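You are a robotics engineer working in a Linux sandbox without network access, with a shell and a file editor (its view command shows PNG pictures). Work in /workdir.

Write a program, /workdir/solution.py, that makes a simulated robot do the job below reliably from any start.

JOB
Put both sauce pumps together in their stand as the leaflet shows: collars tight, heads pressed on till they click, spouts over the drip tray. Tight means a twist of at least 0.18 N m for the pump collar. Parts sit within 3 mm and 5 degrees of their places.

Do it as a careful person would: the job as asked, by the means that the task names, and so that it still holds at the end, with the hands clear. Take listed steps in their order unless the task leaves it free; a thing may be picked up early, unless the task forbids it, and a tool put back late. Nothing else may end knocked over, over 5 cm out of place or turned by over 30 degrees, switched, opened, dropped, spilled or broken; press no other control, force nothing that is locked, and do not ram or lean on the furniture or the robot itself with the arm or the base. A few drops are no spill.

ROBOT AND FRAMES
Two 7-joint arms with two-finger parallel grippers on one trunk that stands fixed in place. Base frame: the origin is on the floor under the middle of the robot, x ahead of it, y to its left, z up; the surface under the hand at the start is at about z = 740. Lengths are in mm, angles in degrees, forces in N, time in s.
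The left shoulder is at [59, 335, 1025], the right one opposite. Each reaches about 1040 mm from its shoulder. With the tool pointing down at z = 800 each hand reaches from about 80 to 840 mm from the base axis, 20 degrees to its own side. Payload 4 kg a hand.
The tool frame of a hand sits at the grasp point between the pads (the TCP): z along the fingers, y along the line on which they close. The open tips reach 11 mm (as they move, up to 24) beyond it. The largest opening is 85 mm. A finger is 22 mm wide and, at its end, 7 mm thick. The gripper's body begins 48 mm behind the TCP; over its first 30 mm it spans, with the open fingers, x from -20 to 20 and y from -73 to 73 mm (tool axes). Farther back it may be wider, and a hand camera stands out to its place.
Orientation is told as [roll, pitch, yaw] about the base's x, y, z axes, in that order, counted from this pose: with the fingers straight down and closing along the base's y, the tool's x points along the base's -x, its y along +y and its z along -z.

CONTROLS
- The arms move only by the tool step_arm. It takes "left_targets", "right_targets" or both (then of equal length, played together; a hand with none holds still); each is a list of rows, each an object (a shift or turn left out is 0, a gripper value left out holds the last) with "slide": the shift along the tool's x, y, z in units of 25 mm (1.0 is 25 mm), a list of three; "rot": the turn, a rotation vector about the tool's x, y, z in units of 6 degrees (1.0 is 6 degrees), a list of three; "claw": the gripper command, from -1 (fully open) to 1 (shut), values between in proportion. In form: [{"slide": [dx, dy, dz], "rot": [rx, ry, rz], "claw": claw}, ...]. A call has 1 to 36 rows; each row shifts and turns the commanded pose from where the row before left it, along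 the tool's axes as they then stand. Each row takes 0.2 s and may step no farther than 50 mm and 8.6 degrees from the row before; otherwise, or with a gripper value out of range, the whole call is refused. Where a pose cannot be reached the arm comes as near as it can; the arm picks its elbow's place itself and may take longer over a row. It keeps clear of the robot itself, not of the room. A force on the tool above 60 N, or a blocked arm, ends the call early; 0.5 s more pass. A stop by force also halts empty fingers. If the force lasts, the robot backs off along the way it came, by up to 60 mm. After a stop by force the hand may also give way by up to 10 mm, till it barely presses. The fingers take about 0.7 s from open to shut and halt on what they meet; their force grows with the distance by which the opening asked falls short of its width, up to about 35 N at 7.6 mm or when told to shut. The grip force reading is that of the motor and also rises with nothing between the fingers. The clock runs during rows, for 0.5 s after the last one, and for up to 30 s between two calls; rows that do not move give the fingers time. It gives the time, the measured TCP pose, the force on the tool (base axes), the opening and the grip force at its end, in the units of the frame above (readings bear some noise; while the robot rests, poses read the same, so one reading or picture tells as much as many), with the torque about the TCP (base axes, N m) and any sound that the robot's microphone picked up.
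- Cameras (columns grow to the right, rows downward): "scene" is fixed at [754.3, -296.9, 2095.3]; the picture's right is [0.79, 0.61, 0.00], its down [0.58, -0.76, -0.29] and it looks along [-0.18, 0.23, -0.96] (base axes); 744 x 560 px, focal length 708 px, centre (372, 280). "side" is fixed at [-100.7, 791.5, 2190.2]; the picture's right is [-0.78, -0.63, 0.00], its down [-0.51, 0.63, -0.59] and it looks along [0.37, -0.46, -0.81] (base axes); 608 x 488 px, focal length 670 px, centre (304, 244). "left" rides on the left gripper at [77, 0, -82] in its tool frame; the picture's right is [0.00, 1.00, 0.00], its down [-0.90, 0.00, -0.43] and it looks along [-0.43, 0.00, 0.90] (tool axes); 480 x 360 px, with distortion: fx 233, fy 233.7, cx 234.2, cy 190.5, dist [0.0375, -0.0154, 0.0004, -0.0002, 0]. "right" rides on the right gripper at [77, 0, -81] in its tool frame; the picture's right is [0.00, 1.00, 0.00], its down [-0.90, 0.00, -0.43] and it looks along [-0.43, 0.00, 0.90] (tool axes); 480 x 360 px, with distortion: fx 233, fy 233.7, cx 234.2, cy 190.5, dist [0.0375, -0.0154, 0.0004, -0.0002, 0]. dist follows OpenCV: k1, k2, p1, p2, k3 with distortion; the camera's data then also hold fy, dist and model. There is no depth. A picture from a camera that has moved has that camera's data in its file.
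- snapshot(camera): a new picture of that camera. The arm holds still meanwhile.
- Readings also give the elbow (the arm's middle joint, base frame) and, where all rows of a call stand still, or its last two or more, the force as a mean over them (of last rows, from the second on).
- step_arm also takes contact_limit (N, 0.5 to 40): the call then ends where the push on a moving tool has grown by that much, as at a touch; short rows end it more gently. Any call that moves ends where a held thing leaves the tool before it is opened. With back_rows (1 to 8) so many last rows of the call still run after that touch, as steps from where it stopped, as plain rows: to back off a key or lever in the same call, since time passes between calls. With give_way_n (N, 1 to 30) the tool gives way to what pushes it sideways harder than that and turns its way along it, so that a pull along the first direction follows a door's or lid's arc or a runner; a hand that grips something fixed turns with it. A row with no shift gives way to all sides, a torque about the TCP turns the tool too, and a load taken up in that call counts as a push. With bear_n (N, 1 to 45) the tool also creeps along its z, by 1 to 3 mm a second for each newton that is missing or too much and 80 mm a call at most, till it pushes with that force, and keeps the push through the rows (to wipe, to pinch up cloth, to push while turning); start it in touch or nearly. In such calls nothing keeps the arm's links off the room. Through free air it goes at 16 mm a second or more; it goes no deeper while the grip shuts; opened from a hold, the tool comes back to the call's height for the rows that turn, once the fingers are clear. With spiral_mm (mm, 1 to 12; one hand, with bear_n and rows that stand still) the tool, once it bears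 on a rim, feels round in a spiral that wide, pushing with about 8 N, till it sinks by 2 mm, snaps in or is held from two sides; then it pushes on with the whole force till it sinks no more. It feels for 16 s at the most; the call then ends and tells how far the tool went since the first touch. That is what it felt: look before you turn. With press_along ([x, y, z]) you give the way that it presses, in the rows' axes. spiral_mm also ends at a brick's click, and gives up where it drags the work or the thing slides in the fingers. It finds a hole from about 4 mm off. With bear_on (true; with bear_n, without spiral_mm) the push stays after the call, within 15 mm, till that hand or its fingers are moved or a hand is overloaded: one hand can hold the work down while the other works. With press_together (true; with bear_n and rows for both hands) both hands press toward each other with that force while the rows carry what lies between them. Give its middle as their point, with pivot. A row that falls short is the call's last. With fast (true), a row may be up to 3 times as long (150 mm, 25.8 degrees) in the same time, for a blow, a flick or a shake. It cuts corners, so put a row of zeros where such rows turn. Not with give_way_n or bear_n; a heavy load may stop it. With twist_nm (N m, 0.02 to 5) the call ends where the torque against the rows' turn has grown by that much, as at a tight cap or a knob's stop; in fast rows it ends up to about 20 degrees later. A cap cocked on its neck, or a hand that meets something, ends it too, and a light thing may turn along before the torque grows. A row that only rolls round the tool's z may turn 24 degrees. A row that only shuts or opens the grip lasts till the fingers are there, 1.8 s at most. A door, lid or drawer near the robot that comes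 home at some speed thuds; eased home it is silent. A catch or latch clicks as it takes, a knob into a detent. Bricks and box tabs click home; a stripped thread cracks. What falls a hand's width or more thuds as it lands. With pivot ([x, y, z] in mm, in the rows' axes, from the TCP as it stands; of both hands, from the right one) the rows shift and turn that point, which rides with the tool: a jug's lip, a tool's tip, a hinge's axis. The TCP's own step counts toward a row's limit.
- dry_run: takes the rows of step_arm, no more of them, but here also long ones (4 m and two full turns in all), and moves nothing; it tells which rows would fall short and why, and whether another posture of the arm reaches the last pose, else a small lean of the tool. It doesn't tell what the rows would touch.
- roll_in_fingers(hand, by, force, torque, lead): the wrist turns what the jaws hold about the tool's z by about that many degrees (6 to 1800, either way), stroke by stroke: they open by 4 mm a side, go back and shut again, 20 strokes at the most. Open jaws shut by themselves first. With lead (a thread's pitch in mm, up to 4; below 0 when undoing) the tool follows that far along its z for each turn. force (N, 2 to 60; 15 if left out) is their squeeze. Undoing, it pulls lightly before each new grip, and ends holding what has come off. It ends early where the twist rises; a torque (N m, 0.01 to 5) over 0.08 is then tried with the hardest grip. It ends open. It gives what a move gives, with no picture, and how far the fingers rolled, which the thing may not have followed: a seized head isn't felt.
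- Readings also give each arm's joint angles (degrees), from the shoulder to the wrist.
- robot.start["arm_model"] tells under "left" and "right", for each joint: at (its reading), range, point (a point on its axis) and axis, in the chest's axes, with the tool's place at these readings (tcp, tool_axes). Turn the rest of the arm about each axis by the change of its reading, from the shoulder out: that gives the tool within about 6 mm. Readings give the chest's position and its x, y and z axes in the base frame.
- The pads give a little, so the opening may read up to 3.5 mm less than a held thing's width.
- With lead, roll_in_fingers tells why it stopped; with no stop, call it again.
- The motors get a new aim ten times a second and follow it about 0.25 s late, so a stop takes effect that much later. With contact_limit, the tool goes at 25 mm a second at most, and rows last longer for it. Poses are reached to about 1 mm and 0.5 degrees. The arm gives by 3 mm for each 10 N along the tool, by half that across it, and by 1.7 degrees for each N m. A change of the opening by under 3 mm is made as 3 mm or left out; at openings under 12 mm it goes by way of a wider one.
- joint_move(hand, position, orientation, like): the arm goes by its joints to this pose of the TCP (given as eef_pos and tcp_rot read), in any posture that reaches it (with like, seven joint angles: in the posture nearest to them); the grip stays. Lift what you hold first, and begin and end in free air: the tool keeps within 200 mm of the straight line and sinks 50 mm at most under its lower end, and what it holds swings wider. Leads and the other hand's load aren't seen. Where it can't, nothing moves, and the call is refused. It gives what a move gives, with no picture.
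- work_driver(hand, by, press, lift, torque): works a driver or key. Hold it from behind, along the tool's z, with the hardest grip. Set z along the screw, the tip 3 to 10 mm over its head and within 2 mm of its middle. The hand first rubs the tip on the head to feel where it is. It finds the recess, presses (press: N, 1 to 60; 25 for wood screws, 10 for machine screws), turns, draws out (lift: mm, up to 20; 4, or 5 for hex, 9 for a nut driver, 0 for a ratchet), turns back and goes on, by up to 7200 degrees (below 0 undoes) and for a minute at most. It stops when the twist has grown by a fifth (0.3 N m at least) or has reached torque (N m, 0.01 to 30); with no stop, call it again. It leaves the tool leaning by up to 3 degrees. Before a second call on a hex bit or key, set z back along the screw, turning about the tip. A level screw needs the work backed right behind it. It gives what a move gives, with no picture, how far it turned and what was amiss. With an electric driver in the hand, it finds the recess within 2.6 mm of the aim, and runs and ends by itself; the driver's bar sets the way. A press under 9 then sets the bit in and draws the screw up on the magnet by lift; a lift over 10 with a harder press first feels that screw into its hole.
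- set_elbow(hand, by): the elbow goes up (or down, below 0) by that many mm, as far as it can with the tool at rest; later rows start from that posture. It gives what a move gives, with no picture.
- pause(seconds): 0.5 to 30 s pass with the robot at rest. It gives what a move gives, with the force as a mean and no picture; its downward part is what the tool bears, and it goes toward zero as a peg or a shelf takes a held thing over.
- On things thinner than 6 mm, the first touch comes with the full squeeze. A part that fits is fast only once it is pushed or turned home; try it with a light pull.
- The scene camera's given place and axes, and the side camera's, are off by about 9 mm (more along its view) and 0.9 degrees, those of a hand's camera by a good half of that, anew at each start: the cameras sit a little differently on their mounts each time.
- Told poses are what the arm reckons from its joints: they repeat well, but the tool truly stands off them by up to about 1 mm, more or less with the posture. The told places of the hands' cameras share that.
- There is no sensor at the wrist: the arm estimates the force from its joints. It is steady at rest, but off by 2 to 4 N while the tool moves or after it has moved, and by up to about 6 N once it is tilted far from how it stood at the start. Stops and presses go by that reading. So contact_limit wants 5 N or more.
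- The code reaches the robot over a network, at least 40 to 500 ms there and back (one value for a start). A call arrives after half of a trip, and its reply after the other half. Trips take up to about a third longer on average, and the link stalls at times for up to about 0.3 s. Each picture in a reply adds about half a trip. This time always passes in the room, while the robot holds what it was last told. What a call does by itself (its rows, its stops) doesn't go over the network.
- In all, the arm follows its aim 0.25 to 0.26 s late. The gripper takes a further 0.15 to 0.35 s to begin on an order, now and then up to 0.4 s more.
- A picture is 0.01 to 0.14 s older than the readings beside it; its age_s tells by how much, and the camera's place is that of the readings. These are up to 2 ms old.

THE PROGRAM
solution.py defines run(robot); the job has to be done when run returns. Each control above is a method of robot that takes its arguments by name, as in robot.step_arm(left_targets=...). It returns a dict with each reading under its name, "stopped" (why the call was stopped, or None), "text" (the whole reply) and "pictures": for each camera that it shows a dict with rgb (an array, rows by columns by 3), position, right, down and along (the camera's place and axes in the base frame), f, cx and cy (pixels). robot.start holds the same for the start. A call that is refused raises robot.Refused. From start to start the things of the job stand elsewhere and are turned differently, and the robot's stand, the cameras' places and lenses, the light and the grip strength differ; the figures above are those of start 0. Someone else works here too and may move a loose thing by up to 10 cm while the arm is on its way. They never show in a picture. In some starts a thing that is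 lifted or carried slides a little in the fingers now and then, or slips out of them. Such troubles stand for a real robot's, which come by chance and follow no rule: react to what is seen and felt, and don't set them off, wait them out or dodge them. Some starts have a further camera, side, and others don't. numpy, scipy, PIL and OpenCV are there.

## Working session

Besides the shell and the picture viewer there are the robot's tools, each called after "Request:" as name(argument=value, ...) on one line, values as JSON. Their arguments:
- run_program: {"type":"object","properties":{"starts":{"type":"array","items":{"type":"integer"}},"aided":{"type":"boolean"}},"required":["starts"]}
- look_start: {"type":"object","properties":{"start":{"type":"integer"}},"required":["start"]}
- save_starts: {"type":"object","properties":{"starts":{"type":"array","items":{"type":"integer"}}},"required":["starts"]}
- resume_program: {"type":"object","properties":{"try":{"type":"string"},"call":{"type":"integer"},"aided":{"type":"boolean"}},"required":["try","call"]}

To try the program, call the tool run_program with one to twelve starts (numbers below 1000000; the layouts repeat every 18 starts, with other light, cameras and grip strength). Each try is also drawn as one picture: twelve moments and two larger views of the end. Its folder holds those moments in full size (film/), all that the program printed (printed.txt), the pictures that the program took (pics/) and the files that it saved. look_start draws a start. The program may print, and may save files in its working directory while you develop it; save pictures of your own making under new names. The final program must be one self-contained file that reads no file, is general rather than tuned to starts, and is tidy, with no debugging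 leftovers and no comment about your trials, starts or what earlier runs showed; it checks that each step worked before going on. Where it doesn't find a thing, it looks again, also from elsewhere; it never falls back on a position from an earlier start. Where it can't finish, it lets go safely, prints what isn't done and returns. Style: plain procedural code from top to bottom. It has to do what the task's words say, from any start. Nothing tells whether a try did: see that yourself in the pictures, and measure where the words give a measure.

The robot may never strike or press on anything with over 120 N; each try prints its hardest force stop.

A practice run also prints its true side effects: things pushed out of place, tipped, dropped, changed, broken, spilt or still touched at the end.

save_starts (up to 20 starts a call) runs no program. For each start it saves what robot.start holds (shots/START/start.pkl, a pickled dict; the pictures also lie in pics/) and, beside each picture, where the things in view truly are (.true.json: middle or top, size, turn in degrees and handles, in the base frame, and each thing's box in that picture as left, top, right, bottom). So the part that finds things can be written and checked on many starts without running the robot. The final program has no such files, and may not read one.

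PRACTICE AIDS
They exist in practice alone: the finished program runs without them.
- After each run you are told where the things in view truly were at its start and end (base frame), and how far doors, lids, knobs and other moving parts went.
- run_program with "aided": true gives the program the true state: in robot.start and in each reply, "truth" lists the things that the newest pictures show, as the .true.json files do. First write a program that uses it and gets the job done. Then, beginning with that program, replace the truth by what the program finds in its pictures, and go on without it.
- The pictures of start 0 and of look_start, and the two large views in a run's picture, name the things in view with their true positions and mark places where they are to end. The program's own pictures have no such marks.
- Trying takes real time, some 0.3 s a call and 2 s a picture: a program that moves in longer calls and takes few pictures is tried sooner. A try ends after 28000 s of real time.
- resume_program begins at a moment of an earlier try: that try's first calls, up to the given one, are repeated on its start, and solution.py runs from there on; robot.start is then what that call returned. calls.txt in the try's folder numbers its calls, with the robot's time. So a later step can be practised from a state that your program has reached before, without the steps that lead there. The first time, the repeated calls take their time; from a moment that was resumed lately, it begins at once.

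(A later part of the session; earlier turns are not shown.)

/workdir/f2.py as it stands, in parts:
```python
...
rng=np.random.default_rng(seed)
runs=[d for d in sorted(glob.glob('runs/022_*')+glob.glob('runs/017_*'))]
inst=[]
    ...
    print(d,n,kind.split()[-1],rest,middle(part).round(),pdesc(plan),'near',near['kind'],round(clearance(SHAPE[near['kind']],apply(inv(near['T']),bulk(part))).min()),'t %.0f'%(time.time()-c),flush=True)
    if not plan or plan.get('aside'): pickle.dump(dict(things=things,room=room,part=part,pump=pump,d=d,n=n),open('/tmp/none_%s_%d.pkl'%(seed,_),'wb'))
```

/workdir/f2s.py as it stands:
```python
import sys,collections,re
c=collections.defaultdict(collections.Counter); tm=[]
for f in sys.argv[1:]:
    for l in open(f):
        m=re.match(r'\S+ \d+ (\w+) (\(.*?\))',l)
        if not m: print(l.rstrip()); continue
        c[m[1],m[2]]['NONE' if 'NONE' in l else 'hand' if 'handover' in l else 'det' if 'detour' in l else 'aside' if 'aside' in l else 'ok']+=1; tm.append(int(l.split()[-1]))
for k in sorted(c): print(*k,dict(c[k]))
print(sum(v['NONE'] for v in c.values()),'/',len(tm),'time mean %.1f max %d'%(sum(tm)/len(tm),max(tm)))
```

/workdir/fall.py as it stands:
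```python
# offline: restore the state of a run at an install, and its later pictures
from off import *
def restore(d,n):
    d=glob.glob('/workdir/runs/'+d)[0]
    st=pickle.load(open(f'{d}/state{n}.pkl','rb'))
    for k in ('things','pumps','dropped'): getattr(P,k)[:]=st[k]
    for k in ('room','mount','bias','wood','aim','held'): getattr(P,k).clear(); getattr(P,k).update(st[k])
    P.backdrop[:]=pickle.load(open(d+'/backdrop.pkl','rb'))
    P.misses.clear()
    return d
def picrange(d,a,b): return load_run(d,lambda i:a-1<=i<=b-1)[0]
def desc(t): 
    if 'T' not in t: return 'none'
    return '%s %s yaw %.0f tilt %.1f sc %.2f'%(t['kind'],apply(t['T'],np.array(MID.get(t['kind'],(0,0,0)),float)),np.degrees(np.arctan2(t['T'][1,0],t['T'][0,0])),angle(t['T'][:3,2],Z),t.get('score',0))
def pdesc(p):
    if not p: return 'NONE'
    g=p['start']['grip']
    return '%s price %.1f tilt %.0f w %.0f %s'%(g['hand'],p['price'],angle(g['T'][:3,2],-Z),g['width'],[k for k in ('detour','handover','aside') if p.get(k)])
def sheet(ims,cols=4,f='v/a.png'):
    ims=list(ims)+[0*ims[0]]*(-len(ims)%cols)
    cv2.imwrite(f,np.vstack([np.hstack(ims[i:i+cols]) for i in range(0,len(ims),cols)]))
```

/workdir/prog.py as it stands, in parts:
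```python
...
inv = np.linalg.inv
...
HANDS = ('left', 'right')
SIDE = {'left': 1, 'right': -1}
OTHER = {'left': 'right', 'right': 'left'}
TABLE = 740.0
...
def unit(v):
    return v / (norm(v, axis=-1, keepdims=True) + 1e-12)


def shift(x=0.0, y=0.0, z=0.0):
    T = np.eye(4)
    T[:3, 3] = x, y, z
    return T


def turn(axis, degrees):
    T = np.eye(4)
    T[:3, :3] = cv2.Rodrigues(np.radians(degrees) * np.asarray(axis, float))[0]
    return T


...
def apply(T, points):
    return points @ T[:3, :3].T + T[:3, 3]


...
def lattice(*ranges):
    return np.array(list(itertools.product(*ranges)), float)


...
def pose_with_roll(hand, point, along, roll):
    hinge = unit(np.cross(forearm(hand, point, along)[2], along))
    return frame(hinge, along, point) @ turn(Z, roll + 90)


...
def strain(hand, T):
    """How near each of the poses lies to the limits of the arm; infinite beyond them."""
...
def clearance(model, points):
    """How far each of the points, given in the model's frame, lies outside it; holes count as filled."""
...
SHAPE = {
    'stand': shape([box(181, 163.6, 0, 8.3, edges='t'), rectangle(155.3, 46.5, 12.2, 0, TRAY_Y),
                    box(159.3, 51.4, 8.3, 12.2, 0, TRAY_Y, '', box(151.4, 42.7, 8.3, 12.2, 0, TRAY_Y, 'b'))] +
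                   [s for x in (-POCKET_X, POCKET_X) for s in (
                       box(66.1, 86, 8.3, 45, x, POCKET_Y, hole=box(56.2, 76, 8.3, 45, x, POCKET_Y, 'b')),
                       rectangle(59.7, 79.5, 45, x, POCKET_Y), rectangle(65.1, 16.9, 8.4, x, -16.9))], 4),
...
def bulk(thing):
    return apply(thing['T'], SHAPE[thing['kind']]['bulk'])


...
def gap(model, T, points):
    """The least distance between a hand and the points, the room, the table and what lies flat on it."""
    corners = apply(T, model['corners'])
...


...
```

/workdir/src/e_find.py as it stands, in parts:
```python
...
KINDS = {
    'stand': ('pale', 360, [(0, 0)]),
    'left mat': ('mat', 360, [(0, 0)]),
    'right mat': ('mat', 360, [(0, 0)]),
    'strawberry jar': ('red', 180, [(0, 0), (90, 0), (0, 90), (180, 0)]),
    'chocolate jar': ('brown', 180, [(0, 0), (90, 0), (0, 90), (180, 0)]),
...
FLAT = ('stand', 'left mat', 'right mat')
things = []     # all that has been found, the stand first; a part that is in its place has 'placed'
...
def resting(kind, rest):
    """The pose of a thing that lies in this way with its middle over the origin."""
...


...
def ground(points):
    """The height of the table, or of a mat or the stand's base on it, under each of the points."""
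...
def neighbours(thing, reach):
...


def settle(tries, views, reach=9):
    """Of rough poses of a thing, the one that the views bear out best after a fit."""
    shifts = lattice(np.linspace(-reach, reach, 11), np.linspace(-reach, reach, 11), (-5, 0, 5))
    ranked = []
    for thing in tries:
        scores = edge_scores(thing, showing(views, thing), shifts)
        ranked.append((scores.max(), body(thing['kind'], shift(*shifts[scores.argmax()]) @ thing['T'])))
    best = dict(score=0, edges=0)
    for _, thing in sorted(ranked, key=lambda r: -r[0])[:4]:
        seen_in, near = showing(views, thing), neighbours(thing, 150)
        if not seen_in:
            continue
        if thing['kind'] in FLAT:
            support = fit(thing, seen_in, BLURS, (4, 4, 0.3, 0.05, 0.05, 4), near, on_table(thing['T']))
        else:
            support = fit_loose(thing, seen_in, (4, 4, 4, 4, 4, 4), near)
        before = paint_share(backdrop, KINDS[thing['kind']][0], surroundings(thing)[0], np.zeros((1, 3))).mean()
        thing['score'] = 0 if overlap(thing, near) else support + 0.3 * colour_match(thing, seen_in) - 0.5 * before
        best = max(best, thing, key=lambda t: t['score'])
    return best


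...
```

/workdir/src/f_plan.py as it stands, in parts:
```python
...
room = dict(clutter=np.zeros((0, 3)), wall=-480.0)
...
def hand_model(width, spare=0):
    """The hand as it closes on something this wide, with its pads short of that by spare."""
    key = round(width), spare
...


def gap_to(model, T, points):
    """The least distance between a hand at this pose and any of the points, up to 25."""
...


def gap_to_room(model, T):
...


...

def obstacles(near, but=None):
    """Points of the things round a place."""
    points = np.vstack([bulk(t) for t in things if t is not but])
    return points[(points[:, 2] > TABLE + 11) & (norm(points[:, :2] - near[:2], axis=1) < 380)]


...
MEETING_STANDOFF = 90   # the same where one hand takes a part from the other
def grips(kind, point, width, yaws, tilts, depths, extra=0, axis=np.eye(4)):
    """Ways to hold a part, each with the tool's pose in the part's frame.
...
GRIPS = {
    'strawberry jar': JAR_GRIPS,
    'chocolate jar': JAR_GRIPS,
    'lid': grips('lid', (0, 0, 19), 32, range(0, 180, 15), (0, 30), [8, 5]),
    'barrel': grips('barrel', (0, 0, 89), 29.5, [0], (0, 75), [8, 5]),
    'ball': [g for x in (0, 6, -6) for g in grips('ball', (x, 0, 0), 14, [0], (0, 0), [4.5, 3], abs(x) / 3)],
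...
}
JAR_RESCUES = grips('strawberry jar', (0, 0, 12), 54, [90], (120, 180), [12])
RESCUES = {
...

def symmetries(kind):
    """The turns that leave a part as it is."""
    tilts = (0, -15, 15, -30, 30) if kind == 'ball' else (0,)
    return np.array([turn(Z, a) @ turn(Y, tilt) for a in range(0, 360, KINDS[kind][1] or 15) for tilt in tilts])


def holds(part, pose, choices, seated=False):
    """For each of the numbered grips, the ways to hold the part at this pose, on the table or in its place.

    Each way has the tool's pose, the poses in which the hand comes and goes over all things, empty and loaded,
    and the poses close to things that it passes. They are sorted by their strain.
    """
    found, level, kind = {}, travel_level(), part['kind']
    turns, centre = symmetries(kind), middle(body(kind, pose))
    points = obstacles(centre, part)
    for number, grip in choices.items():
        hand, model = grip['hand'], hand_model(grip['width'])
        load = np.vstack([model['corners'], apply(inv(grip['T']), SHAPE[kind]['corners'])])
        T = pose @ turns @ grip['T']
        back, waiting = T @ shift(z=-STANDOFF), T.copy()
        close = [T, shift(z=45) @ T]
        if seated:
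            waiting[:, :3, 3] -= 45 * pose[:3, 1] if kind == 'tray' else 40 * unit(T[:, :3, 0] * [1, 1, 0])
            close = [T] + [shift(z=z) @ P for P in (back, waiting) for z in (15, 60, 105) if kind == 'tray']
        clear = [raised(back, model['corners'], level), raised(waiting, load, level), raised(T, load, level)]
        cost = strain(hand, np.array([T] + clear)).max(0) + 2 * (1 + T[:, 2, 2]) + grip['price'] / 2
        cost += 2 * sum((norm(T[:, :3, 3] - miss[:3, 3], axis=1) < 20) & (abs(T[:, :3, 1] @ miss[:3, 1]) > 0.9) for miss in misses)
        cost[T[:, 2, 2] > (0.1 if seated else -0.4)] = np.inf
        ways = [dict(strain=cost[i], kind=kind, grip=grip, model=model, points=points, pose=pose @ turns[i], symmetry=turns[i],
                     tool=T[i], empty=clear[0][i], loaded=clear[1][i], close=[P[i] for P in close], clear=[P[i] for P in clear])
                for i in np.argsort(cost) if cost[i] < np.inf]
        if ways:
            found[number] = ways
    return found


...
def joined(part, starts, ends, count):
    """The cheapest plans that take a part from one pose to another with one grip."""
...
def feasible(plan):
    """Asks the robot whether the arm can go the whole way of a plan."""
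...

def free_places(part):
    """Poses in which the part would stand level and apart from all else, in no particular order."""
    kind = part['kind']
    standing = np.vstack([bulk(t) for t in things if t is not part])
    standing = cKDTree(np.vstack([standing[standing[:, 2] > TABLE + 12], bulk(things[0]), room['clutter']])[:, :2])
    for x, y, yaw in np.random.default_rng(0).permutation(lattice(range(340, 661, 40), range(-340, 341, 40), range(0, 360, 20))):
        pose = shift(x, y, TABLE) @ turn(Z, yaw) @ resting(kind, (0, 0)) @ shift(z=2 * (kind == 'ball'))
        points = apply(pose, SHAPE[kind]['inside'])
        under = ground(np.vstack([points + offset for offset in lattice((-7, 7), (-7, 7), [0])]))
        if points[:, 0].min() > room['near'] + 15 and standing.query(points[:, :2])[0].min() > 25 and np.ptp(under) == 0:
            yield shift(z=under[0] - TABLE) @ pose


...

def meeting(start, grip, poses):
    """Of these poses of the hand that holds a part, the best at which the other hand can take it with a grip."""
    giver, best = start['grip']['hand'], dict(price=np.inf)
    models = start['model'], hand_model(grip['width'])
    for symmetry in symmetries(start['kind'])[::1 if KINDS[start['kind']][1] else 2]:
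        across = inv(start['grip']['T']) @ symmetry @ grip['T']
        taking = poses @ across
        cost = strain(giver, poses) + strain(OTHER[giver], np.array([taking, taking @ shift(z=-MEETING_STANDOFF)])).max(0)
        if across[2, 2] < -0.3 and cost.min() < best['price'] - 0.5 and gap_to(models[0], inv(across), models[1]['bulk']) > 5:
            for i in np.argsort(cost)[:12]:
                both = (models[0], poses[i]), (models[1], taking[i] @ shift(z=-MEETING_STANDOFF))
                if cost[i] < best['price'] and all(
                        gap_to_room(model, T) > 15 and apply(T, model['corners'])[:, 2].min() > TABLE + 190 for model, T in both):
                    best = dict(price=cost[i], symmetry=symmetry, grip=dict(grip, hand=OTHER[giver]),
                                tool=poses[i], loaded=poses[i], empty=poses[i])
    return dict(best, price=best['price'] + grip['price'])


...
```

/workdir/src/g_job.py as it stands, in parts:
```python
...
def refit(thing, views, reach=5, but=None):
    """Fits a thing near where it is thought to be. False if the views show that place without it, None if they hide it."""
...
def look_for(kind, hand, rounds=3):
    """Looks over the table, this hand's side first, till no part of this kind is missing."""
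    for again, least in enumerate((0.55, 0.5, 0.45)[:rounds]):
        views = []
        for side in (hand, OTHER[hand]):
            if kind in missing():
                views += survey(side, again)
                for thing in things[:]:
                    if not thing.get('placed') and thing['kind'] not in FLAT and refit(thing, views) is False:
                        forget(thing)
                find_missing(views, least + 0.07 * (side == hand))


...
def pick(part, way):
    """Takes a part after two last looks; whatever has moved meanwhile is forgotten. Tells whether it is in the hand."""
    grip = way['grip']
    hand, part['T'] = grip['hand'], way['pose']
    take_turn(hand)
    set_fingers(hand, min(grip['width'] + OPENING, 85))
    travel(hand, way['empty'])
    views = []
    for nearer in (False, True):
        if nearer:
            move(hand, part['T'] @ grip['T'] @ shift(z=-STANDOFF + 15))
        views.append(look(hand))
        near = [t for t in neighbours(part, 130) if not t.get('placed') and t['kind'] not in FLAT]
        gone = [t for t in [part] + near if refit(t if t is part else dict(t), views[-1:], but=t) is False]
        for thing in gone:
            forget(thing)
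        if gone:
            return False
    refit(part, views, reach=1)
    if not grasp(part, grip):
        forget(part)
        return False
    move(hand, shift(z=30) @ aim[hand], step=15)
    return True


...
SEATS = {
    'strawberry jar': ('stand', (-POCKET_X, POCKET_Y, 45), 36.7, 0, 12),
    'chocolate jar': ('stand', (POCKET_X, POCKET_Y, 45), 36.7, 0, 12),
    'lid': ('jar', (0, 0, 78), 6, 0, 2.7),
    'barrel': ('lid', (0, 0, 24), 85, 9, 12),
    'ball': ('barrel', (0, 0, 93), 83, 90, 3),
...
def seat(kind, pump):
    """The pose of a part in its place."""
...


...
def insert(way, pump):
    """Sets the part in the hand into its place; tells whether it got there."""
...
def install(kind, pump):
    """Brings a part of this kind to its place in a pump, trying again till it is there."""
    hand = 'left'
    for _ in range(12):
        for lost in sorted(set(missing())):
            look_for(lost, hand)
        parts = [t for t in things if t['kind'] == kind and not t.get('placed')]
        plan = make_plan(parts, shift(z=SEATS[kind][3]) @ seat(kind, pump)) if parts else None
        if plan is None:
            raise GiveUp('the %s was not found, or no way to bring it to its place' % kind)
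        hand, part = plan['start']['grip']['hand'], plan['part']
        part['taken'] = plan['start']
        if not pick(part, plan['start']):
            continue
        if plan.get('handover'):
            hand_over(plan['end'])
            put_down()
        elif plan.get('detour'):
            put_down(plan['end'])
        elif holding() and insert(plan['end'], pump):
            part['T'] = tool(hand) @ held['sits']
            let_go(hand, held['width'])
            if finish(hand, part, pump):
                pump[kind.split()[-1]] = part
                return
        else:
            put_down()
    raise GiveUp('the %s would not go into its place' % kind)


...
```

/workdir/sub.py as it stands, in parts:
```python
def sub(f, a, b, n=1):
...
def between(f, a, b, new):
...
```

```bash
cd /workdir; cp -r src /tmp/src_024; cat > /tmp/e1.py <<'EOF'
import sys; sys.path.insert(0,'/workdir')
from sub import *
f='src/f_plan.py'
between(f,"JAR_RESCUES = grips(","def symmetries(kind):",'''ANY, ACROSS, LENGTHWISE = (0, 180), (45, 135), turn(X, 90)
JAR_RESCUES = [g for width, yaw in ((54, 90), (74, 0)) for z, tilts in ((12, (120, 180)), (39, (60, 120)))
               for g in grips('strawberry jar', (0, 0, z), width, [yaw], tilts, [12], 1)]
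RESCUES = {
    'strawberry jar': JAR_RESCUES,
    'chocolate jar': JAR_RESCUES,
    'lid': [g for y in (0, 24, -24) for g in grips('lid', (0, y, 7), 58, [90], (135, 180), [6], abs(y) / 8)] +
    grips('lid', (0, 0, 7), 78, [0], (135, 180), [6], 3) + grips('lid', (0, 0, 2), 47, [90], (180, 180), [2.5], 4),
    'barrel': [g for z in (12, 28, 44, 60, 72) for g in grips('barrel', (0, 0, z), 22, [0], (45, 180), [7], abs(z - 44) / 16 + 1)],
    'ball': [],
    'plunger': [g for z in (20, 36, 48) for g in grips('plunger', (0, 0, z), 11.5, [0], ACROSS, [5], 2)] +
    grips('plunger', (0, 0, 7), 12.8, [0], (60, 180), [5], 4),
    'collar': grips('collar', (0, 0, 9), 42, [0], (120, 180), [9]) + grips('collar', (0, 0, 13), 42, [0], (75, 105), [6], 2) +
    grips('collar', (0, 0, 13.3), 26.6, [0], (0, 0), [-3], 3, LENGTHWISE),
    'head': grips('head', (0, 0, 7), 23.4, range(0, 360, 30), (75, 180), [6]) +
    [g for y in (-35, -60) for g in grips('head', (0, y, 16), 7.6, range(0, 360, 20), (90, 90), [5], 2, LENGTHWISE)] +
    grips('head', (0, 0, 13.1), 26.3, [0], ANY, [2], 3, LENGTHWISE),
    'tray': [g for x in (20, 50) for g in grips('tray', (x, 0, 6), 41, [0], (135, 180), [6], x / 25)] +
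    [g for x in (-45, 0, 45) for g in grips('tray', (x, 0, 8.5), 17, [0], ANY, [-6], 2, LENGTHWISE) if abs(g['T'][1, 2]) > 0.8],
}


''')
sub(f,'''        hand, model = grip['hand'], hand_model(grip['width'])
        load = np.vstack([model['corners'], apply(inv(grip['T']), SHAPE[kind]['corners'])])
        T = pose @ turns @ grip['T']
        back,''','''        hand, model, T = grip['hand'], hand_model(grip['width']), pose @ turns @ grip['T']
        barred = T[:, 2, 2] > 0.1 if seated else (T[:, 2, 2] > -0.4) | (SIDE[hand] * T[:, 1, 3] < -130)
        if barred.all():
            continue
        load = np.vstack([model['corners'], apply(inv(grip['T']), SHAPE[kind]['corners'])])
        back,''')
sub(f,"cost[T[:, 2, 2] > (0.1 if seated else -0.4)] = np.inf","cost[barred] = np.inf")
between(f,"def free_places(part):","def meeting(",'''def free_places(part, rest=(0, 0), apart=25):
    """Poses in which the part would lie in this way, level and apart from all else, in no particular order."""
    kind = part['kind']
    standing = np.vstack([bulk(t) for t in things if t is not part])
    standing = cKDTree(np.vstack([standing[standing[:, 2] > TABLE + 12], bulk(things[0]), room['clutter']])[:, :2])
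    lying = resting(kind, rest) @ shift(z=2 * (kind == 'ball'))
    for x, y, yaw in np.random.default_rng(0).permutation(lattice(range(340, 661, 40), range(-340, 341, 40), range(0, 360, 20))):
        pose = shift(x, y, TABLE) @ turn(Z, yaw) @ lying
        points = apply(pose, SHAPE[kind]['inside'])
        if points[:, 0].min() > room['near'] + 15 and standing.query(points[:, :2])[0].min() > apart:
            under = ground(np.vstack([points + offset for offset in lattice((-7, 7), (-7, 7), [0])]))
            if np.ptp(under) == 0:
                yield shift(z=under[0] - TABLE) @ pose


def numbered(choices):
    return dict(enumerate(dict(grip, hand=hand) for hand in HANDS for grip in choices))


def takings(part):
    """The ways to take a part up as it lies."""
    return holds(part, part['T'], numbered(GRIPS[part['kind']] + RESCUES[part['kind']]))


def usable(options):
    """The grips that have a free way."""
    return {number: ways[0]['grip'] for number, ways in options.items() if cheapest(ways)['price'] < np.inf}


def detours(part, starts, ends):
    """Plans that stand a part where it can be taken anew for the goal."""
    takes, gives = {n: grip for n, grip in usable(starts).items() if grip['T'][2, 2] < -0.4}, usable(ends)
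    plans = []
    for pose in itertools.islice(free_places(part), 400 * bool(takes and gives)):
        first = joined(part, starts, holds(part, pose, takes), 1)
        second = joined(part, holds(part, pose, gives), ends, 1) if first else []
        plans += [dict(first[0], price=first[0]['price'] + plan['price'], detour=True) for plan in second[:1]]
        if len(plans) > 20:
            break
    return plans


def clearings(part):
    """Plans that only move a part to where it has more room."""
    starts, plans = takings(part), []
    takes = usable(starts)
    for rest in KINDS[part['kind']][2] * bool(takes):
        for pose in itertools.islice(free_places(part, rest, 40), 60):
            plans += [dict(plan, detour=True, clearing=True) for plan in joined(part, starts, holds(part, pose, takes), 1)[:1]]
        if plans:
            break
    return plans


''')
between(f,"def meeting(",None,'''def meeting(start):
    """The best pose in the air at which the other hand can take a part that is held in this way, and its grip."""
    giver, kind = start['grip']['hand'], start['kind']
    poses = np.array([pose_with_roll(giver, np.array([540, 60, 1050]), unit(np.array([x, -SIDE[giver], z])), roll)
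                      for x, z, roll in lattice((-0.3, 0, 0.3, 0.7), (-0.7, -0.3, 0, 0.2), range(-135, 136, 15))])
    own, choices = strain(giver, poses), []
    for grip, symmetry in itertools.product(GRIPS[kind], symmetries(kind)[::1 if KINDS[kind][1] else 2]):
        across = inv(start['grip']['T']) @ symmetry @ grip['T']
        if across[2, 2] < -0.3 and grip['price'] < 2.5:
            taking = np.array([poses @ across, poses @ across @ shift(z=-MEETING_STANDOFF)])
            choices.append((own + strain(OTHER[giver], taking).max(0) + grip['price'], grip, symmetry, across))
    for cost, grip, symmetry, across in sorted(choices, key=lambda choice: choice[0].min()):
        model = hand_model(grip['width'])
        if cost.min() < np.inf and gap_to(start['model'], inv(across), model['bulk']) > 5:
            for i in np.argsort(cost)[:12]:
                both = (start['model'], poses[i]), (model, poses[i] @ across @ shift(z=-MEETING_STANDOFF))
                if all(gap_to_room(m, T) > 15 and apply(T, m['corners'])[:, 2].min() > TABLE + 190 for m, T in both):
                    return dict(price=cost[i], symmetry=symmetry, grip=dict(grip, hand=OTHER[giver]),
                                tool=poses[i], loaded=poses[i], empty=poses[i])
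    return dict(price=np.inf)


def handovers(part, starts, ends):
    """Plans that turn a part over by passing it to the other hand."""
    plans = []
    for start in sorted((cheapest(ways) for ways in starts.values()), key=lambda way: way['price'])[:25]:
        end = meeting(start) if start['price'] < np.inf and len(plans) < 5 else dict(price=np.inf)
        if end['price'] < np.inf:
            plans.append(dict(price=start['price'] + end['price'], part=part, start=start, end=end, handover=True))
    return plans


def make_plan(parts, goal):
    """The best way to bring one of the parts to the goal; else to where it can be taken anew; else to make room for it."""
    options = [(part, takings(part), holds(part, goal, numbered(GRIPS[part['kind']]), True)) for part in parts]
    tiers = [(planner, options) for planner in (lambda *option: joined(*option, 8), detours, handovers)]
    for part in parts:
        blocking = sorted(loose(neighbours(part, 130)), key=lambda t: clearance(SHAPE[t['kind']], apply(inv(t['T']), bulk(part))).min())
        tiers += [(clearings, [(thing,)]) for thing in [part] + blocking]
    for planner, cases in tiers:
        for plan in sorted([plan for case in cases for plan in planner(*case)], key=lambda plan: plan['price'])[:30]:
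            if feasible(plan):
                return plan
    return None
''')
sub('src/e_find.py','''def settle(''','''def loose(some):
    return [t for t in some if not t.get('placed') and t['kind'] not in FLAT]


def settle(''')
f='src/g_job.py'
sub(f,'''                for thing in things[:]:
                    if not thing.get('placed') and thing['kind'] not in FLAT and refit(thing, views) is False:''','''                for thing in loose(things):
                    if refit(thing, views) is False:''')
sub(f,'''        near = [t for t in neighbours(part, 130) if not t.get('placed') and t['kind'] not in FLAT]
        gone = [t for t in [part] + near if''','''        gone = [t for t in [part] + loose(neighbours(part, 130)) if''')
sub(f,"parts = [t for t in things if t['kind'] == kind and not t.get('placed')]","parts = [t for t in loose(things) if t['kind'] == kind]")
EOF
python /tmp/e1.py; sed -i "s/('detour','handover','aside') if/('detour','handover','clearing') if/; s/\[k for k in ('detour','handover','clearing') if p.get(k)\])/[k for k in ('detour','handover','clearing') if p.get(k)]+[p['part']['kind']])/" fall.py
sed -i "s/glob.glob('runs\/017_\*')/glob.glob('runs\/024_*')/; s/plan.get('aside')/plan.get('clearing')/" f2.py; sed -i "s/else 'det' if 'detour' in l else 'aside' if 'aside' in l/else 'clear' if 'clearing' in l else 'det' if 'detour' in l/" f2s.py
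time python -c "
from off import *
print({k:(len(GRIPS[k]),len(RESCUES[k])) for k in GRIPS})"
cat > f3.py <<'EOF'
from fall import *
P.feasible=lambda plan: True
for c in pickle.load(open('cases.pkl','rb')):
    restore(os.path.basename(c['d']),c['n']); things[:]=c['things']; kind=c['kind']; part=things[-1]
    pump=[p for p in pumps if kind.split()[-1] not in p and ('jar' not in kind or p['sauce'] in kind)][-1]
    t=time.time(); print(desc(part),pdesc(make_plan([part],shift(z=SEATS[kind][3])@seat(kind,pump))),time.time()-t)
EOF
python f3.py
```

```text
{'strawberry jar': (10, 10), 'chocolate jar': (10, 10), 'lid': (74, 29), 'barrel': (22, 62), 'ball': (6, 0), 'plunger': (26, 51), 'collar': (18, 16), 'head': (200, 175), 'tray': (11, 44)}
lid [ 447.41 -123.99  756.88] yaw 28 tilt 156.3 sc 0.84 right price 1.9 tilt 0 w 42 ['detour', 'clearing', 'collar'] 5.012113809585571
chocolate jar [ 501.5  -138.76  777.29] yaw -91 tilt 90.4 sc 0.69 right price 6.7 tilt 0 w 14 ['detour', 'clearing', 'ball'] 27.62635111808777
barrel [ 406.56 -201.64  761.53] yaw 10 tilt 84.5 sc 0.80 right price 19.8 tilt 60 w 22 ['detour', 'barrel'] 6.263109922409058
head [ 661.62 -510.81  752.24] yaw 123 tilt 78.6 sc 0.86 NONE 0.7308831214904785
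real	0m2.784s
user	0m2.606s
sys	0m0.296s
```

```bash
cd /workdir; cat > /tmp/e2.py <<'EOF'
import sys; sys.path.insert(0,'/workdir')
from sub import *
f='src/f_plan.py'
between(f,"JAR_RESCUES = [","RESCUES = {",'''JAR_RESCUES = [g for x, y, width, yaw in ((0, 25, 54, 90), (15, 0, 74, 0), (0, 0, 54, 90), (0, 0, 74, 0)) for z in (12, 66)
               for g in grips('strawberry jar', (x, y, z), width, [yaw], (45, 180), [12], 1)]
''')
sub(f,'''    for part in parts:
        blocking = sorted(loose(neighbours(part, 130)), key=lambda t: clearance(SHAPE[t['kind']], apply(inv(t['T']), bulk(part))).min())
        tiers += [(clearings, [(thing,)]) for thing in [part] + blocking]
    for planner, cases in tiers:
        for plan in sorted([plan for case in cases for plan in planner(*case)], key=lambda plan: plan['price'])[:30]:
''','''    for planner in (lambda *option: joined(*option, 8), detours, handovers, clearings, unblockings):
        for plan in sorted([plan for option in options for plan in planner(*option)], key=lambda plan: plan['price'])[:30]:
''')
sub(f,'''    tiers = [(planner, options) for planner in (lambda *option: joined(*option, 8), detours, handovers)]
''','')
between(f,"def clearings(part):","def meeting(",'''def clearings(part, starts, ends=None):
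    """Plans that only move a part to where it has more room."""
    takes, plans = usable(starts), []
    for rest in KINDS[part['kind']][2] * bool(takes):
        for pose in itertools.islice(free_places(part, rest, 40), 60):
            plans += [dict(plan, detour=True, clearing=True) for plan in joined(part, starts, holds(part, pose, takes), 1)[:1]]
        if plans:
            break
    return plans


def unblockings(part, starts, ends):
    """Plans that move a neighbour without which the part could be taken."""
    for other in loose(neighbours(part, 150)):
        plans = clearings(other, takings(other)) if usable(takings(part, other)) else []
        if plans:
            return plans
    return []


''')
sub(f,'''def takings(part):
    """The ways to take a part up as it lies."""
    return holds(part, part['T'], numbered(GRIPS[part['kind']] + RESCUES[part['kind']]))''','''def takings(part, without=None):
    """The ways to take a part up as it lies."""
    return holds(part, part['T'], numbered(GRIPS[part['kind']] + RESCUES[part['kind']]), without=without)''')
sub(f,"def holds(part, pose, choices, seated=False):","def holds(part, pose, choices, seated=False, without=None):")
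sub(f,"points = obstacles(centre, part)","points = obstacles(centre, part, without)")
sub(f,'''def obstacles(near, but=None):
    """Points of the things round a place."""
    points = np.vstack([bulk(t) for t in things if t is not but])''','''def obstacles(near, *but):
    """Points of the things round a place."""
    points = np.vstack([bulk(t) for t in things if all(t is not other for other in but)])''')
EOF
python /tmp/e2.py; python f3.py; export OMP_NUM_THREADS=1; rm -f /tmp/none_*; (timeout 480 python f2.py 1 200 > /tmp/f2a.txt 2>&1 &  sleep 2; timeout 480 python f2.py 2 200 > /tmp/f2b.txt 2>&1; wait); python f2s.py /tmp/f2a.txt /tmp/f2b.txt; grep -h "NONE\|clear" /tmp/f2[ab].txt
```

```text
lid [ 447.41 -123.99  756.88] yaw 28 tilt 156.3 sc 0.84 right price 1.9 tilt 0 w 42 ['detour', 'clearing', 'collar'] 5.457268714904785
chocolate jar [ 501.5  -138.76  777.29] yaw -91 tilt 90.4 sc 0.69 right price 9.3 tilt 45 w 74 ['detour', 'chocolate jar'] 0.4719703197479248
barrel [ 406.56 -201.64  761.53] yaw 10 tilt 84.5 sc 0.80 right price 19.8 tilt 60 w 22 ['detour', 'barrel'] 6.2338337898254395
head [ 661.62 -510.81  752.24] yaw 123 tilt 78.6 sc 0.86 NONE 0.6814441680908203
ball (0, 0) {'ok': 45, 'NONE': 2, 'clear': 2}
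barrel (0, 0) {'ok': 12, 'det': 5}
barrel (180, 0) {'ok': 10, 'hand': 7}
barrel (87, 0) {'ok': 13, 'det': 5, 'hand': 3}
collar (0, 0) {'ok': 17, 'det': 3}
collar (180, 0) {'hand': 8, 'ok': 10}
collar (90, 0) {'ok': 16, 'hand': 4}
head (0, -76) {'ok': 7, 'clear': 1, 'hand': 2}
head (0, 0) {'ok': 13}
head (0, 76) {'ok': 7, 'clear': 6, 'NONE': 1, 'hand': 1}
head (180, 0) {'ok': 6, 'hand': 6}
jar (0, 0) {'ok': 11, 'det': 8}
jar (0, 90) {'det': 3, 'clear': 3, 'NONE': 4, 'hand': 4, 'ok': 1}
jar (180, 0) {'ok': 15, 'hand': 10}
jar (90, 0) {'det': 4, 'hand': 4, 'clear': 2, 'NONE': 1, 'ok': 1}
lid (0, 0) {'ok': 26}
lid (180, 0) {'hand': 15, 'ok': 13, 'clear': 1}
plunger (0, 0) {'det': 8, 'ok': 7}
plunger (84, 0) {'NONE': 2, 'det': 7, 'ok': 16}
tray (0, 0) {'det': 5}
tray (180, 0) {'hand': 7, 'ok': 1}
tray (90, 0) {'hand': 9}
10 / 400 time mean 1.1 max 14
022_start127 237 plunger (84, 0) [501.  98. 752.] NONE near collar 5 t 7
022_start125 58 jar (0, 90) [759. 200. 767.] left price 5.6 tilt 60 w 74 ['detour', 'clearing', 'strawberry jar'] near lid 0 t 2
022_start125 191 ball (0, 0) [ 560. -100.  747.] NONE near stand 5 t 14
024_start204 76 jar (0, 90) [ 657. -242.  767.] NONE near head 81 t 0
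022_start122 364 head (0, 76) [ 499. -304.  765.] right price 6.9 tilt 70 w 8 ['detour', 'clearing', 'head'] near tray 96 t 3
022_start120 357 head (0, 76) [ 418. -266.  765.] NONE near tray 55 t 1
022_start123 76 jar (90, 0) [ 520. -303.  787.] right price 4.2 tilt 90 w 54 ['detour', 'clearing', 'chocolate jar'] near plunger 4 t 1
024_start207 455 head (0, 76) [ 445. -208.  765.] right price 8.7 tilt 70 w 8 ['detour', 'clearing', 'head'] near stand 42 t 2
022_start120 75 jar (0, 90) [459. -76. 767.] NONE near stand 6 t 0
022_start127 362 head (0, 76) [ 410. -237.  765.] right price 7.2 tilt 70 w 8 ['detour', 'clearing', 'head'] near tray 74 t 3
022_start128 169 ball (0, 0) [436.  35. 755.] NONE near stand 0 t 9
024_start202 77 jar (90, 0) [ 493. -433.  777.] NONE near head 37 t 0
024_start202 227 ball (0, 0) [ 485. -259.  757.] right price 0.0 tilt 0 w 11 ['detour', 'clearing', 'plunger'] near plunger 3 t 5
022_start128 95 lid (180, 0) [554. -89. 758.] right price 0.1 tilt 0 w 30 ['detour', 'clearing', 'barrel'] near stand 7 t 2
022_start118 335 head (0, 76) [ 401. -200.  765.] right price 7.0 tilt 70 w 8 ['detour', 'clearing', 'head'] near stand 102 t 4
022_start124 378 head (0, -76) [ 484. -325.  765.] right price 15.7 tilt 90 w 26 ['detour', 'clearing', 'head'] near stand 154 t 1
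022_start121 307 head (0, 76) [ 585. -316.  765.] right price 6.9 tilt 70 w 8 ['detour', 'clearing', 'head'] near tray 98 t 3
022_start123 58 jar (0, 90) [532. 256. 777.] NONE near barrel 31 t 0
024_start203 227 ball (0, 0) [ 392. -280.  757.] right price 1.7 tilt 0 w 34 ['detour', 'clearing', 'head'] near head 3 t 7
022_start127 362 head (0, 76) [ 422. -267.  765.] right price 9.7 tilt 70 w 8 ['detour', 'clearing', 'head'] near tray 90 t 1
024_start201 58 jar (90, 0) [544. 254. 787.] left price 0.3 tilt 0 w 30 ['detour', 'clearing', 'barrel'] near lid 0 t 1
022_start127 76 jar (0, 90) [ 661. -293.  777.] right price 6.1 tilt 75 w 74 ['detour', 'clearing', 'chocolate jar'] near barrel 57 t 1
024_start200 57 jar (0, 90) [649. 278. 777.] left price 7.1 tilt 60 w 74 ['detour', 'clearing', 'strawberry jar'] near lid 39 t 2
024_start202 465 plunger (84, 0) [267.   2. 755.] NONE near stand 0 t 3
024_start206 74 jar (0, 90) [ 566. -334.  777.] NONE near lid 22 t 0
```

```bash
cd /workdir; python - <<'EOF'
from sub import *
sub('src/f_plan.py',"dict(grip, hand=hand) for hand in HANDS for grip in choices","dict(grip, hand=hand) for grip in choices for hand in HANDS")
EOF
export OMP_NUM_THREADS=1; rm -f /tmp/none_*; (timeout 540 python f2.py 1 200 > /tmp/f2a.txt 2>&1 &  sleep 2; timeout 540 python f2.py 2 200 > /tmp/f2b.txt 2>&1; wait); python f2s.py /tmp/f2a.txt /tmp/f2b.txt; grep -h "NONE\|clear" /tmp/f2[ab].txt | sed "s/'detour', 'clearing', //"; ls /tmp/none_*
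```

```text
ball (0, 0) {'ok': 45, 'NONE': 2, 'clear': 2}
barrel (0, 0) {'ok': 17}
barrel (180, 0) {'hand': 17}
barrel (87, 0) {'det': 3, 'ok': 16, 'hand': 2}
collar (0, 0) {'ok': 20}
collar (180, 0) {'hand': 18}
collar (90, 0) {'ok': 10, 'hand': 9, 'clear': 1}
head (0, -76) {'clear': 4, 'hand': 5, 'det': 1}
head (0, 0) {'ok': 13}
head (0, 76) {'hand': 3, 'clear': 10, 'NONE': 1, 'det': 1}
head (180, 0) {'hand': 12}
jar (0, 0) {'ok': 19}
jar (0, 90) {'det': 3, 'clear': 3, 'NONE': 4, 'hand': 4, 'ok': 1}
jar (180, 0) {'hand': 25}
jar (90, 0) {'det': 4, 'hand': 4, 'clear': 2, 'NONE': 1, 'ok': 1}
lid (0, 0) {'ok': 26}
lid (180, 0) {'hand': 28, 'clear': 1}
plunger (0, 0) {'ok': 15}
plunger (84, 0) {'NONE': 2, 'ok': 19, 'det': 2, 'hand': 2}
tray (0, 0) {'ok': 1, 'det': 4}
tray (180, 0) {'hand': 8}
tray (90, 0) {'hand': 9}
10 / 400 time mean 1.3 max 15
022_start127 237 plunger (84, 0) [501.  98. 752.] NONE near collar 5 t 7
022_start118 335 head (0, -76) [404. 244. 765.] left price 7.0 tilt 70 w 8 ['head'] near stand 129 t 4
022_start125 58 jar (0, 90) [759. 200. 767.] left price 5.6 tilt 60 w 74 ['strawberry jar'] near lid 0 t 2
022_start125 191 ball (0, 0) [ 560. -100.  747.] NONE near stand 5 t 15
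024_start204 76 jar (0, 90) [ 657. -242.  767.] NONE near head 81 t 0
022_start122 364 head (0, 76) [ 499. -304.  765.] right price 6.9 tilt 70 w 8 ['head'] near tray 96 t 3
022_start127 334 head (0, 76) [389. 147. 760.] left price 12.9 tilt 70 w 8 ['head'] near stand 23 t 2
022_start120 357 head (0, 76) [ 418. -266.  765.] NONE near tray 55 t 1
022_start123 76 jar (90, 0) [ 520. -303.  787.] right price 4.2 tilt 90 w 54 ['chocolate jar'] near plunger 4 t 1
024_start207 455 head (0, 76) [ 445. -208.  765.] right price 8.7 tilt 70 w 8 ['head'] near stand 42 t 2
022_start120 75 jar (0, 90) [459. -76. 767.] NONE near stand 6 t 0
022_start127 362 head (0, 76) [ 410. -237.  765.] right price 7.2 tilt 70 w 8 ['head'] near tray 74 t 3
022_start128 169 ball (0, 0) [436.  35. 755.] NONE near stand 0 t 8
024_start200 498 head (0, 76) [380. 264. 760.] left price 11.4 tilt 70 w 8 ['head'] near stand 128 t 1
024_start202 77 jar (90, 0) [ 493. -433.  777.] NONE near head 37 t 0
024_start202 227 ball (0, 0) [ 485. -259.  757.] right price 0.0 tilt 0 w 11 ['plunger'] near plunger 3 t 5
022_start128 95 lid (180, 0) [554. -89. 758.] right price 0.1 tilt 0 w 30 ['barrel'] near stand 7 t 2
022_start118 361 head (0, 76) [414. 188. 765.] left price 7.0 tilt 70 w 8 ['head'] near stand 60 t 3
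022_start118 335 head (0, 76) [ 401. -200.  765.] right price 7.0 tilt 70 w 8 ['head'] near stand 102 t 4
022_start122 393 head (0, -76) [536. 103. 755.] right price 13.6 tilt 50 w 8 ['head'] near stand 2 t 3
022_start124 378 head (0, -76) [ 484. -325.  765.] right price 15.7 tilt 90 w 26 ['head'] near stand 154 t 1
022_start121 307 head (0, 76) [ 585. -316.  765.] right price 6.9 tilt 70 w 8 ['head'] near tray 98 t 3
022_start123 58 jar (0, 90) [532. 256. 777.] NONE near barrel 31 t 0
024_start203 227 ball (0, 0) [ 392. -280.  757.] right price 1.7 tilt 0 w 34 ['head'] near head 3 t 7
022_start127 362 head (0, 76) [ 422. -267.  765.] right price 9.7 tilt 70 w 8 ['head'] near tray 90 t 1
024_start201 58 jar (90, 0) [544. 254. 787.] left price 0.3 tilt 0 w 30 ['barrel'] near lid 0 t 1
022_start127 76 jar (0, 90) [ 661. -293.  777.] right price 6.1 tilt 75 w 74 ['chocolate jar'] near barrel 57 t 1
024_start200 57 jar (0, 90) [649. 278. 777.] left price 7.1 tilt 60 w 74 ['strawberry jar'] near lid 39 t 2
022_start118 335 head (0, 76) [394. 188. 765.] left price 7.0 tilt 70 w 8 ['head'] near stand 79 t 4
022_start125 248 collar (90, 0) [ 523. -101.  761.] right price 16.5 tilt 120 w 42 ['collar'] near stand 2 t 4
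022_start125 306 head (0, -76) [405. 136. 756.] right price 10.6 tilt 90 w 26 ['head'] near stand 76 t 2
024_start202 465 plunger (84, 0) [267.   2. 755.] NONE near stand 0 t 3
024_start206 74 jar (0, 90) [ 566. -334.  777.] NONE near lid 22 t 0
/tmp/none_1_129.pkl
/tmp/none_1_137.pkl
/tmp/none_1_140.pkl
/tmp/none_1_142.pkl
/tmp/none_1_154.pkl
/tmp/none_1_155.pkl
/tmp/none_1_157.pkl
/tmp/none_1_17.pkl
/tmp/none_1_177.pkl
/tmp/none_1_19.pkl
/tmp/none_1_58.pkl
/tmp/none_1_66.pkl
/tmp/none_1_68.pkl
/tmp/none_1_70.pkl
/tmp/none_1_71.pkl
/tmp/none_1_92.pkl
/tmp/none_1_94.pkl
/tmp/none_2_119.pkl
/tmp/none_2_149.pkl
/tmp/none_2_153.pkl
/tmp/none_2_154.pkl
/tmp/none_2_159.pkl
/tmp/none_2_164.pkl
/tmp/none_2_17.pkl
/tmp/none_2_177.pkl
/tmp/none_2_186.pkl
/tmp/none_2_32.pkl
/tmp/none_2_41.pkl
/tmp/none_2_43.pkl
/tmp/none_2_44.pkl
/tmp/none_2_48.pkl
/tmp/none_2_72.pkl
/tmp/none_2_95.pkl
```

```bash
cd /workdir; cat > f4.py <<'EOF'
from fall import *
P.feasible=lambda plan: True
def load(f):
    c=pickle.load(open(f,'rb')); restore(c['d'],c['n']); things[:]=c['things']; return c
if __name__=='__main__':
  for f in sys.argv[1:]:
    c=load(f); part=c['part']; kind=part['kind']
    st=takings(part); us=usable(st)
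    print(f[10:],desc(part),'ways',len(st),'usable',len(us))
    W=sorted((cheapest(w) for w in st.values()),key=lambda w:w['price'])
    for w in W[:4]:
        if w['price']<np.inf: print('   ',w['grip']['hand'],'w',w['grip']['width'],w['grip']['point'],'dir',w['grip']['T'][:3,2],'price %.1f'%w['price'],'meet %.1f'%meeting(w)['price'])
    if not us:
        L=sorted((w for ws in st.values() for w in ws),key=lambda w:-min(gap(w['model'],T,w['points']) for T in w['close']))
        for w in L[:2]:
            T=w['tool']; co=apply(T,w['model']['corners'])
            print('    best gap',w['grip']['hand'],w['grip']['width'],w['grip']['point'],'%.1f'%min(gap(w['model'],T,w['points']) for T in w['close']),'table %.1f room %.1f'%(co[:,2].min()-TABLE,gap_to_room(w['model'],T)),[(t['kind'],round(gap_to(w['model'],T,bulk(t)),1)) for t in things if t is not part and gap_to(w['model'],T,bulk(t))<3])
EOF
python f4.py /tmp/none_1_{17,19,58,66,68,70,71,92,94,129}.pkl /tmp/none_2_{17,186,32}.pkl
```

```text
1_17.pkl plunger [500.53  97.94 752.19] yaw 70 tilt 84.0 sc 0.72 ways 113 usable 0
    best gap left 11 [ 0.  0. 83.] -0.2 table -0.2 room 25.0 [('stand', np.float64(1.7))]
    best gap left 11 [ 0.  0. 83.] -0.2 table -0.2 room 25.0 [('stand', np.float64(1.7))]
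1_19.pkl head [406.49 261.12 764.35] yaw 166 tilt 76.0 sc 0.87 ways 21 usable 13
    left w 7.6 [  0. -35.  16.] dir [-0.94  0.   -0.34] price 3.6 meet inf
    left w 7.6 [  0. -35.  16.] dir [-0.94 -0.   -0.34] price 3.6 meet inf
    left w 7.6 [  0. -60.  16.] dir [-0.94  0.   -0.34] price 4.5 meet inf
    left w 7.6 [  0. -60.  16.] dir [-0.94 -0.   -0.34] price 4.5 meet inf
1_58.pkl strawberry jar [757.59 205.03 767.  ] yaw 106 tilt 90.0 sc 0.91 ways 8 usable 4
    left w 74 [15.  0. 12.] dir [-0.87  0.   -0.5 ] price 3.2 meet inf
    left w 74 [15.  0. 12.] dir [-0.97  0.   -0.26] price 5.1 meet inf
    left w 74 [15.  0. 66.] dir [-0.97  0.   -0.26] price 5.7 meet inf
    left w 74 [15.  0. 66.] dir [-1.  0. -0.] price 8.1 meet inf
1_66.pkl ball [560.47 -99.61 747.  ] yaw 156 tilt 0.0 sc 1.08 ways 12 usable 0
    best gap left 14 [6. 0. 0.] -0.3 table -0.3 room 25.0 []
    best gap right 14 [6. 0. 0.] -0.3 table -0.3 room 25.0 []
1_68.pkl chocolate jar [ 651.19 -242.59  767.  ] yaw -170 tilt 90.0 sc 0.77 ways 1 usable 0
    best gap right 74 [15.  0. 66.] -13.3 table 25.1 room 25.0 [('barrel', np.float64(-9.9)), ('plunger', np.float64(-13.3))]
1_70.pkl head [ 509.6  -290.04  764.35] yaw 150 tilt 76.0 sc 0.89 ways 48 usable 10
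    right w 7.6 [  0. -60.  16.] dir [ 0.94  0.   -0.34] price 3.6 meet inf
    right w 7.6 [  0. -35.  16.] dir [ 0.94  0.   -0.34] price 3.8 meet inf
    right w 7.6 [  0. -35.  16.] dir [ 1.  0. -0.] price 4.3 meet inf
    right w 7.6 [  0. -35.  16.] dir [ 1. -0.  0.] price 5.1 meet inf
1_71.pkl head [386.41 164.76 759.06] yaw -164 tilt 76.0 sc 0.95 ways 70 usable 4
    left w 7.6 [  0. -35.  16.] dir [ 0.94 -0.   -0.34] price 9.5 meet inf
    left w 7.6 [  0. -60.  16.] dir [ 0.94 -0.   -0.34] price 10.1 meet inf
    left w 7.6 [  0. -35.  16.] dir [ 0.94  0.   -0.34] price 14.4 meet inf
    left w 7.6 [  0. -60.  16.] dir [ 0.94  0.   -0.34] price 14.8 meet inf
1_92.pkl head [ 435.   -271.7   764.35] yaw 77 tilt 76.0 sc 0.95 ways 41 usable 0
    best gap right 33.5 [ 0.  0. 24.] -4.6 table -4.6 room 25.0 [('right mat', np.float64(-3.2)), ('tray', np.float64(-4.4))]
    best gap right 33.5 [ 0.  0. 24.] -4.9 table -2.0 room 25.0 [('right mat', np.float64(-3.2)), ('tray', np.float64(-4.4))]
1_94.pkl chocolate jar [ 525.62 -301.36  787.  ] yaw 108 tilt 90.0 sc 0.90 ways 9 usable 3
    right w 54 [ 0. 25. 66.] dir [-0. -1. -0.] price 2.1 meet inf
    right w 54 [ 0. 25. 66.] dir [-0.   -0.97 -0.26] price 2.2 meet inf
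    right w 54 [ 0. 25. 66.] dir [-0.   -0.97  0.26] price 4.4 meet inf
1_129.pkl head [ 438.08 -192.13  764.35] yaw -149 tilt 76.0 sc 0.78 ways 28 usable 11
    right w 7.6 [  0. -35.  16.] dir [ 1. -0.  0.] price 4.5 meet inf
    right w 7.6 [  0. -35.  16.] dir [ 1.  0. -0.] price 4.5 meet inf
    right w 26.3 [ 0.   0.  13.1] dir [ 1. -0.  0.] price 5.0 meet inf
    right w 7.6 [  0. -35.  16.] dir [ 0.94 -0.   -0.34] price 5.2 meet inf
2_17.pkl head [402.93 174.07 764.35] yaw -33 tilt 76.0 sc 0.87 ways 23 usable 13
    left w 7.6 [  0. -35.  16.] dir [ 0.94 -0.   -0.34] price 3.5 meet inf
    left w 7.6 [  0. -60.  16.] dir [ 0.94 -0.   -0.34] price 3.5 meet inf
    left w 7.6 [  0. -60.  16.] dir [ 0.94  0.   -0.34] price 3.6 meet inf
    left w 7.6 [  0. -35.  16.] dir [ 0.94  0.   -0.34] price 3.6 meet inf
2_186.pkl chocolate jar [ 560.76 -333.53  777.  ] yaw 179 tilt 90.0 sc 0.86 ways 0 usable 0
2_32.pkl head [ 418.69 -199.43  764.35] yaw 97 tilt 76.0 sc 1.00 ways 44 usable 9
    right w 7.6 [  0. -35.  16.] dir [ 0.94  0.   -0.34] price 3.5 meet inf
    right w 7.6 [  0. -60.  16.] dir [ 0.94  0.   -0.34] price 3.9 meet inf
    right w 7.6 [  0. -35.  16.] dir [ 1.  0. -0.] price 4.6 meet inf
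    right w 7.6 [  0. -35.  16.] dir [ 0.77  0.   -0.64] price 7.0 meet inf
```

```bash
cd /workdir; python - <<'EOF'
from sub import *
f='src/f_plan.py'
between(f,"JAR_RESCUES = [","RESCUES = {",'''JAR_RESCUES = [g for side in (-1, 0, 1) for x, y, width, yaw in ((0, 25, 54, 90), (15, 0, 74, 0)) for z in (12, 66)
               for g in grips('strawberry jar', (side * x, side * y, z), width, [yaw], (45, 180), [12], 1)]
''')
sub(f,"grips('plunger', (0, 0, z), 11.5, [0], ACROSS, [5], 2)]","grips('plunger', (0, 0, z), 11.5, [0], ACROSS, [5, 2.5], 2)]")
sub(f,"for z in (20, 36, 48) for g","for z in (20, 36, 48, 80) for g")
sub(f,'''        if across[2, 2] < -0.3 and grip['price'] < 2.5:
            taking = np.array([poses @ across, poses @ across @ shift(z=-MEETING_STANDOFF)])
            choices.append((own + strain(OTHER[giver], taking).max(0) + grip['price'], grip, symmetry, across))
''','''        if across[2, 2] < 0.4 and grip['price'] < 2.5:
            taking = np.array([poses @ across, poses @ across @ shift(z=-MEETING_STANDOFF)])
            cost = own + strain(OTHER[giver], taking).max(0) + grip['price'] + 2 * (1 + across[2, 2])
            choices.append((np.where(SIDE[giver] * taking[0, :, 1, 2] > 0.2, cost, np.inf), grip, symmetry, across))
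''')
EOF
export OMP_NUM_THREADS=1; rm -f /tmp/none_*; (timeout 560 python f2.py 1 200 > /tmp/f2a.txt 2>&1 &  sleep 2; timeout 560 python f2.py 2 200 > /tmp/f2b.txt 2>&1; wait); python f2s.py /tmp/f2a.txt /tmp/f2b.txt | grep "NONE\|clear\|time"; grep -h "NONE\|clear" /tmp/f2[ab].txt | sed "s/'detour', 'clearing', //"; ls /tmp/none_* | tr '\n' ' '
```

```text
ball (0, 0) {'ok': 45, 'NONE': 2, 'clear': 2}
collar (90, 0) {'ok': 10, 'hand': 9, 'clear': 1}
head (0, -76) {'hand': 6, 'clear': 3, 'det': 1}
head (0, 76) {'hand': 13, 'NONE': 1, 'det': 1}
jar (0, 90) {'det': 4, 'hand': 9, 'NONE': 1, 'ok': 1}
jar (90, 0) {'det': 4, 'hand': 5, 'NONE': 1, 'ok': 1, 'clear': 1}
lid (180, 0) {'hand': 28, 'clear': 1}
plunger (84, 0) {'clear': 1, 'ok': 19, 'det': 2, 'hand': 3}
5 / 400 time mean 1.4 max 31
022_start127 237 plunger (84, 0) [501.  98. 752.] left price 15.8 tilt 90 w 12 ['plunger'] near collar 5 t 8
022_start125 191 ball (0, 0) [ 560. -100.  747.] NONE near stand 5 t 15
022_start120 357 head (0, 76) [ 418. -266.  765.] NONE near tray 55 t 1
022_start120 75 jar (0, 90) [459. -76. 767.] NONE near stand 6 t 0
022_start128 169 ball (0, 0) [436.  35. 755.] NONE near stand 0 t 9
024_start202 77 jar (90, 0) [ 493. -433.  777.] NONE near head 37 t 0
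024_start202 227 ball (0, 0) [ 485. -259.  757.] right price 0.0 tilt 0 w 11 ['plunger'] near plunger 3 t 5
022_start128 95 lid (180, 0) [554. -89. 758.] right price 0.1 tilt 0 w 30 ['barrel'] near stand 7 t 2
022_start122 393 head (0, -76) [536. 103. 755.] right price 13.6 tilt 50 w 8 ['head'] near stand 2 t 4
022_start124 378 head (0, -76) [ 484. -325.  765.] right price 15.7 tilt 90 w 26 ['head'] near stand 154 t 2
024_start203 227 ball (0, 0) [ 392. -280.  757.] right price 1.7 tilt 0 w 34 ['head'] near head 3 t 7
024_start201 58 jar (90, 0) [544. 254. 787.] left price 0.3 tilt 0 w 30 ['barrel'] near lid 0 t 1
022_start125 248 collar (90, 0) [ 523. -101.  761.] right price 16.5 tilt 120 w 42 ['collar'] near stand 2 t 5
022_start125 306 head (0, -76) [405. 136. 756.] right price 10.6 tilt 90 w 26 ['head'] near stand 76 t 4
/tmp/none_1_137.pkl /tmp/none_1_142.pkl /tmp/none_1_155.pkl /tmp/none_1_157.pkl /tmp/none_1_17.pkl /tmp/none_1_177.pkl /tmp/none_1_66.pkl /tmp/none_1_92.pkl /tmp/none_2_119.pkl /tmp/none_2_159.pkl /tmp/none_2_164.pkl /tmp/none_2_41.pkl /tmp/none_2_43.pkl /tmp/none_2_72.pkl 
```

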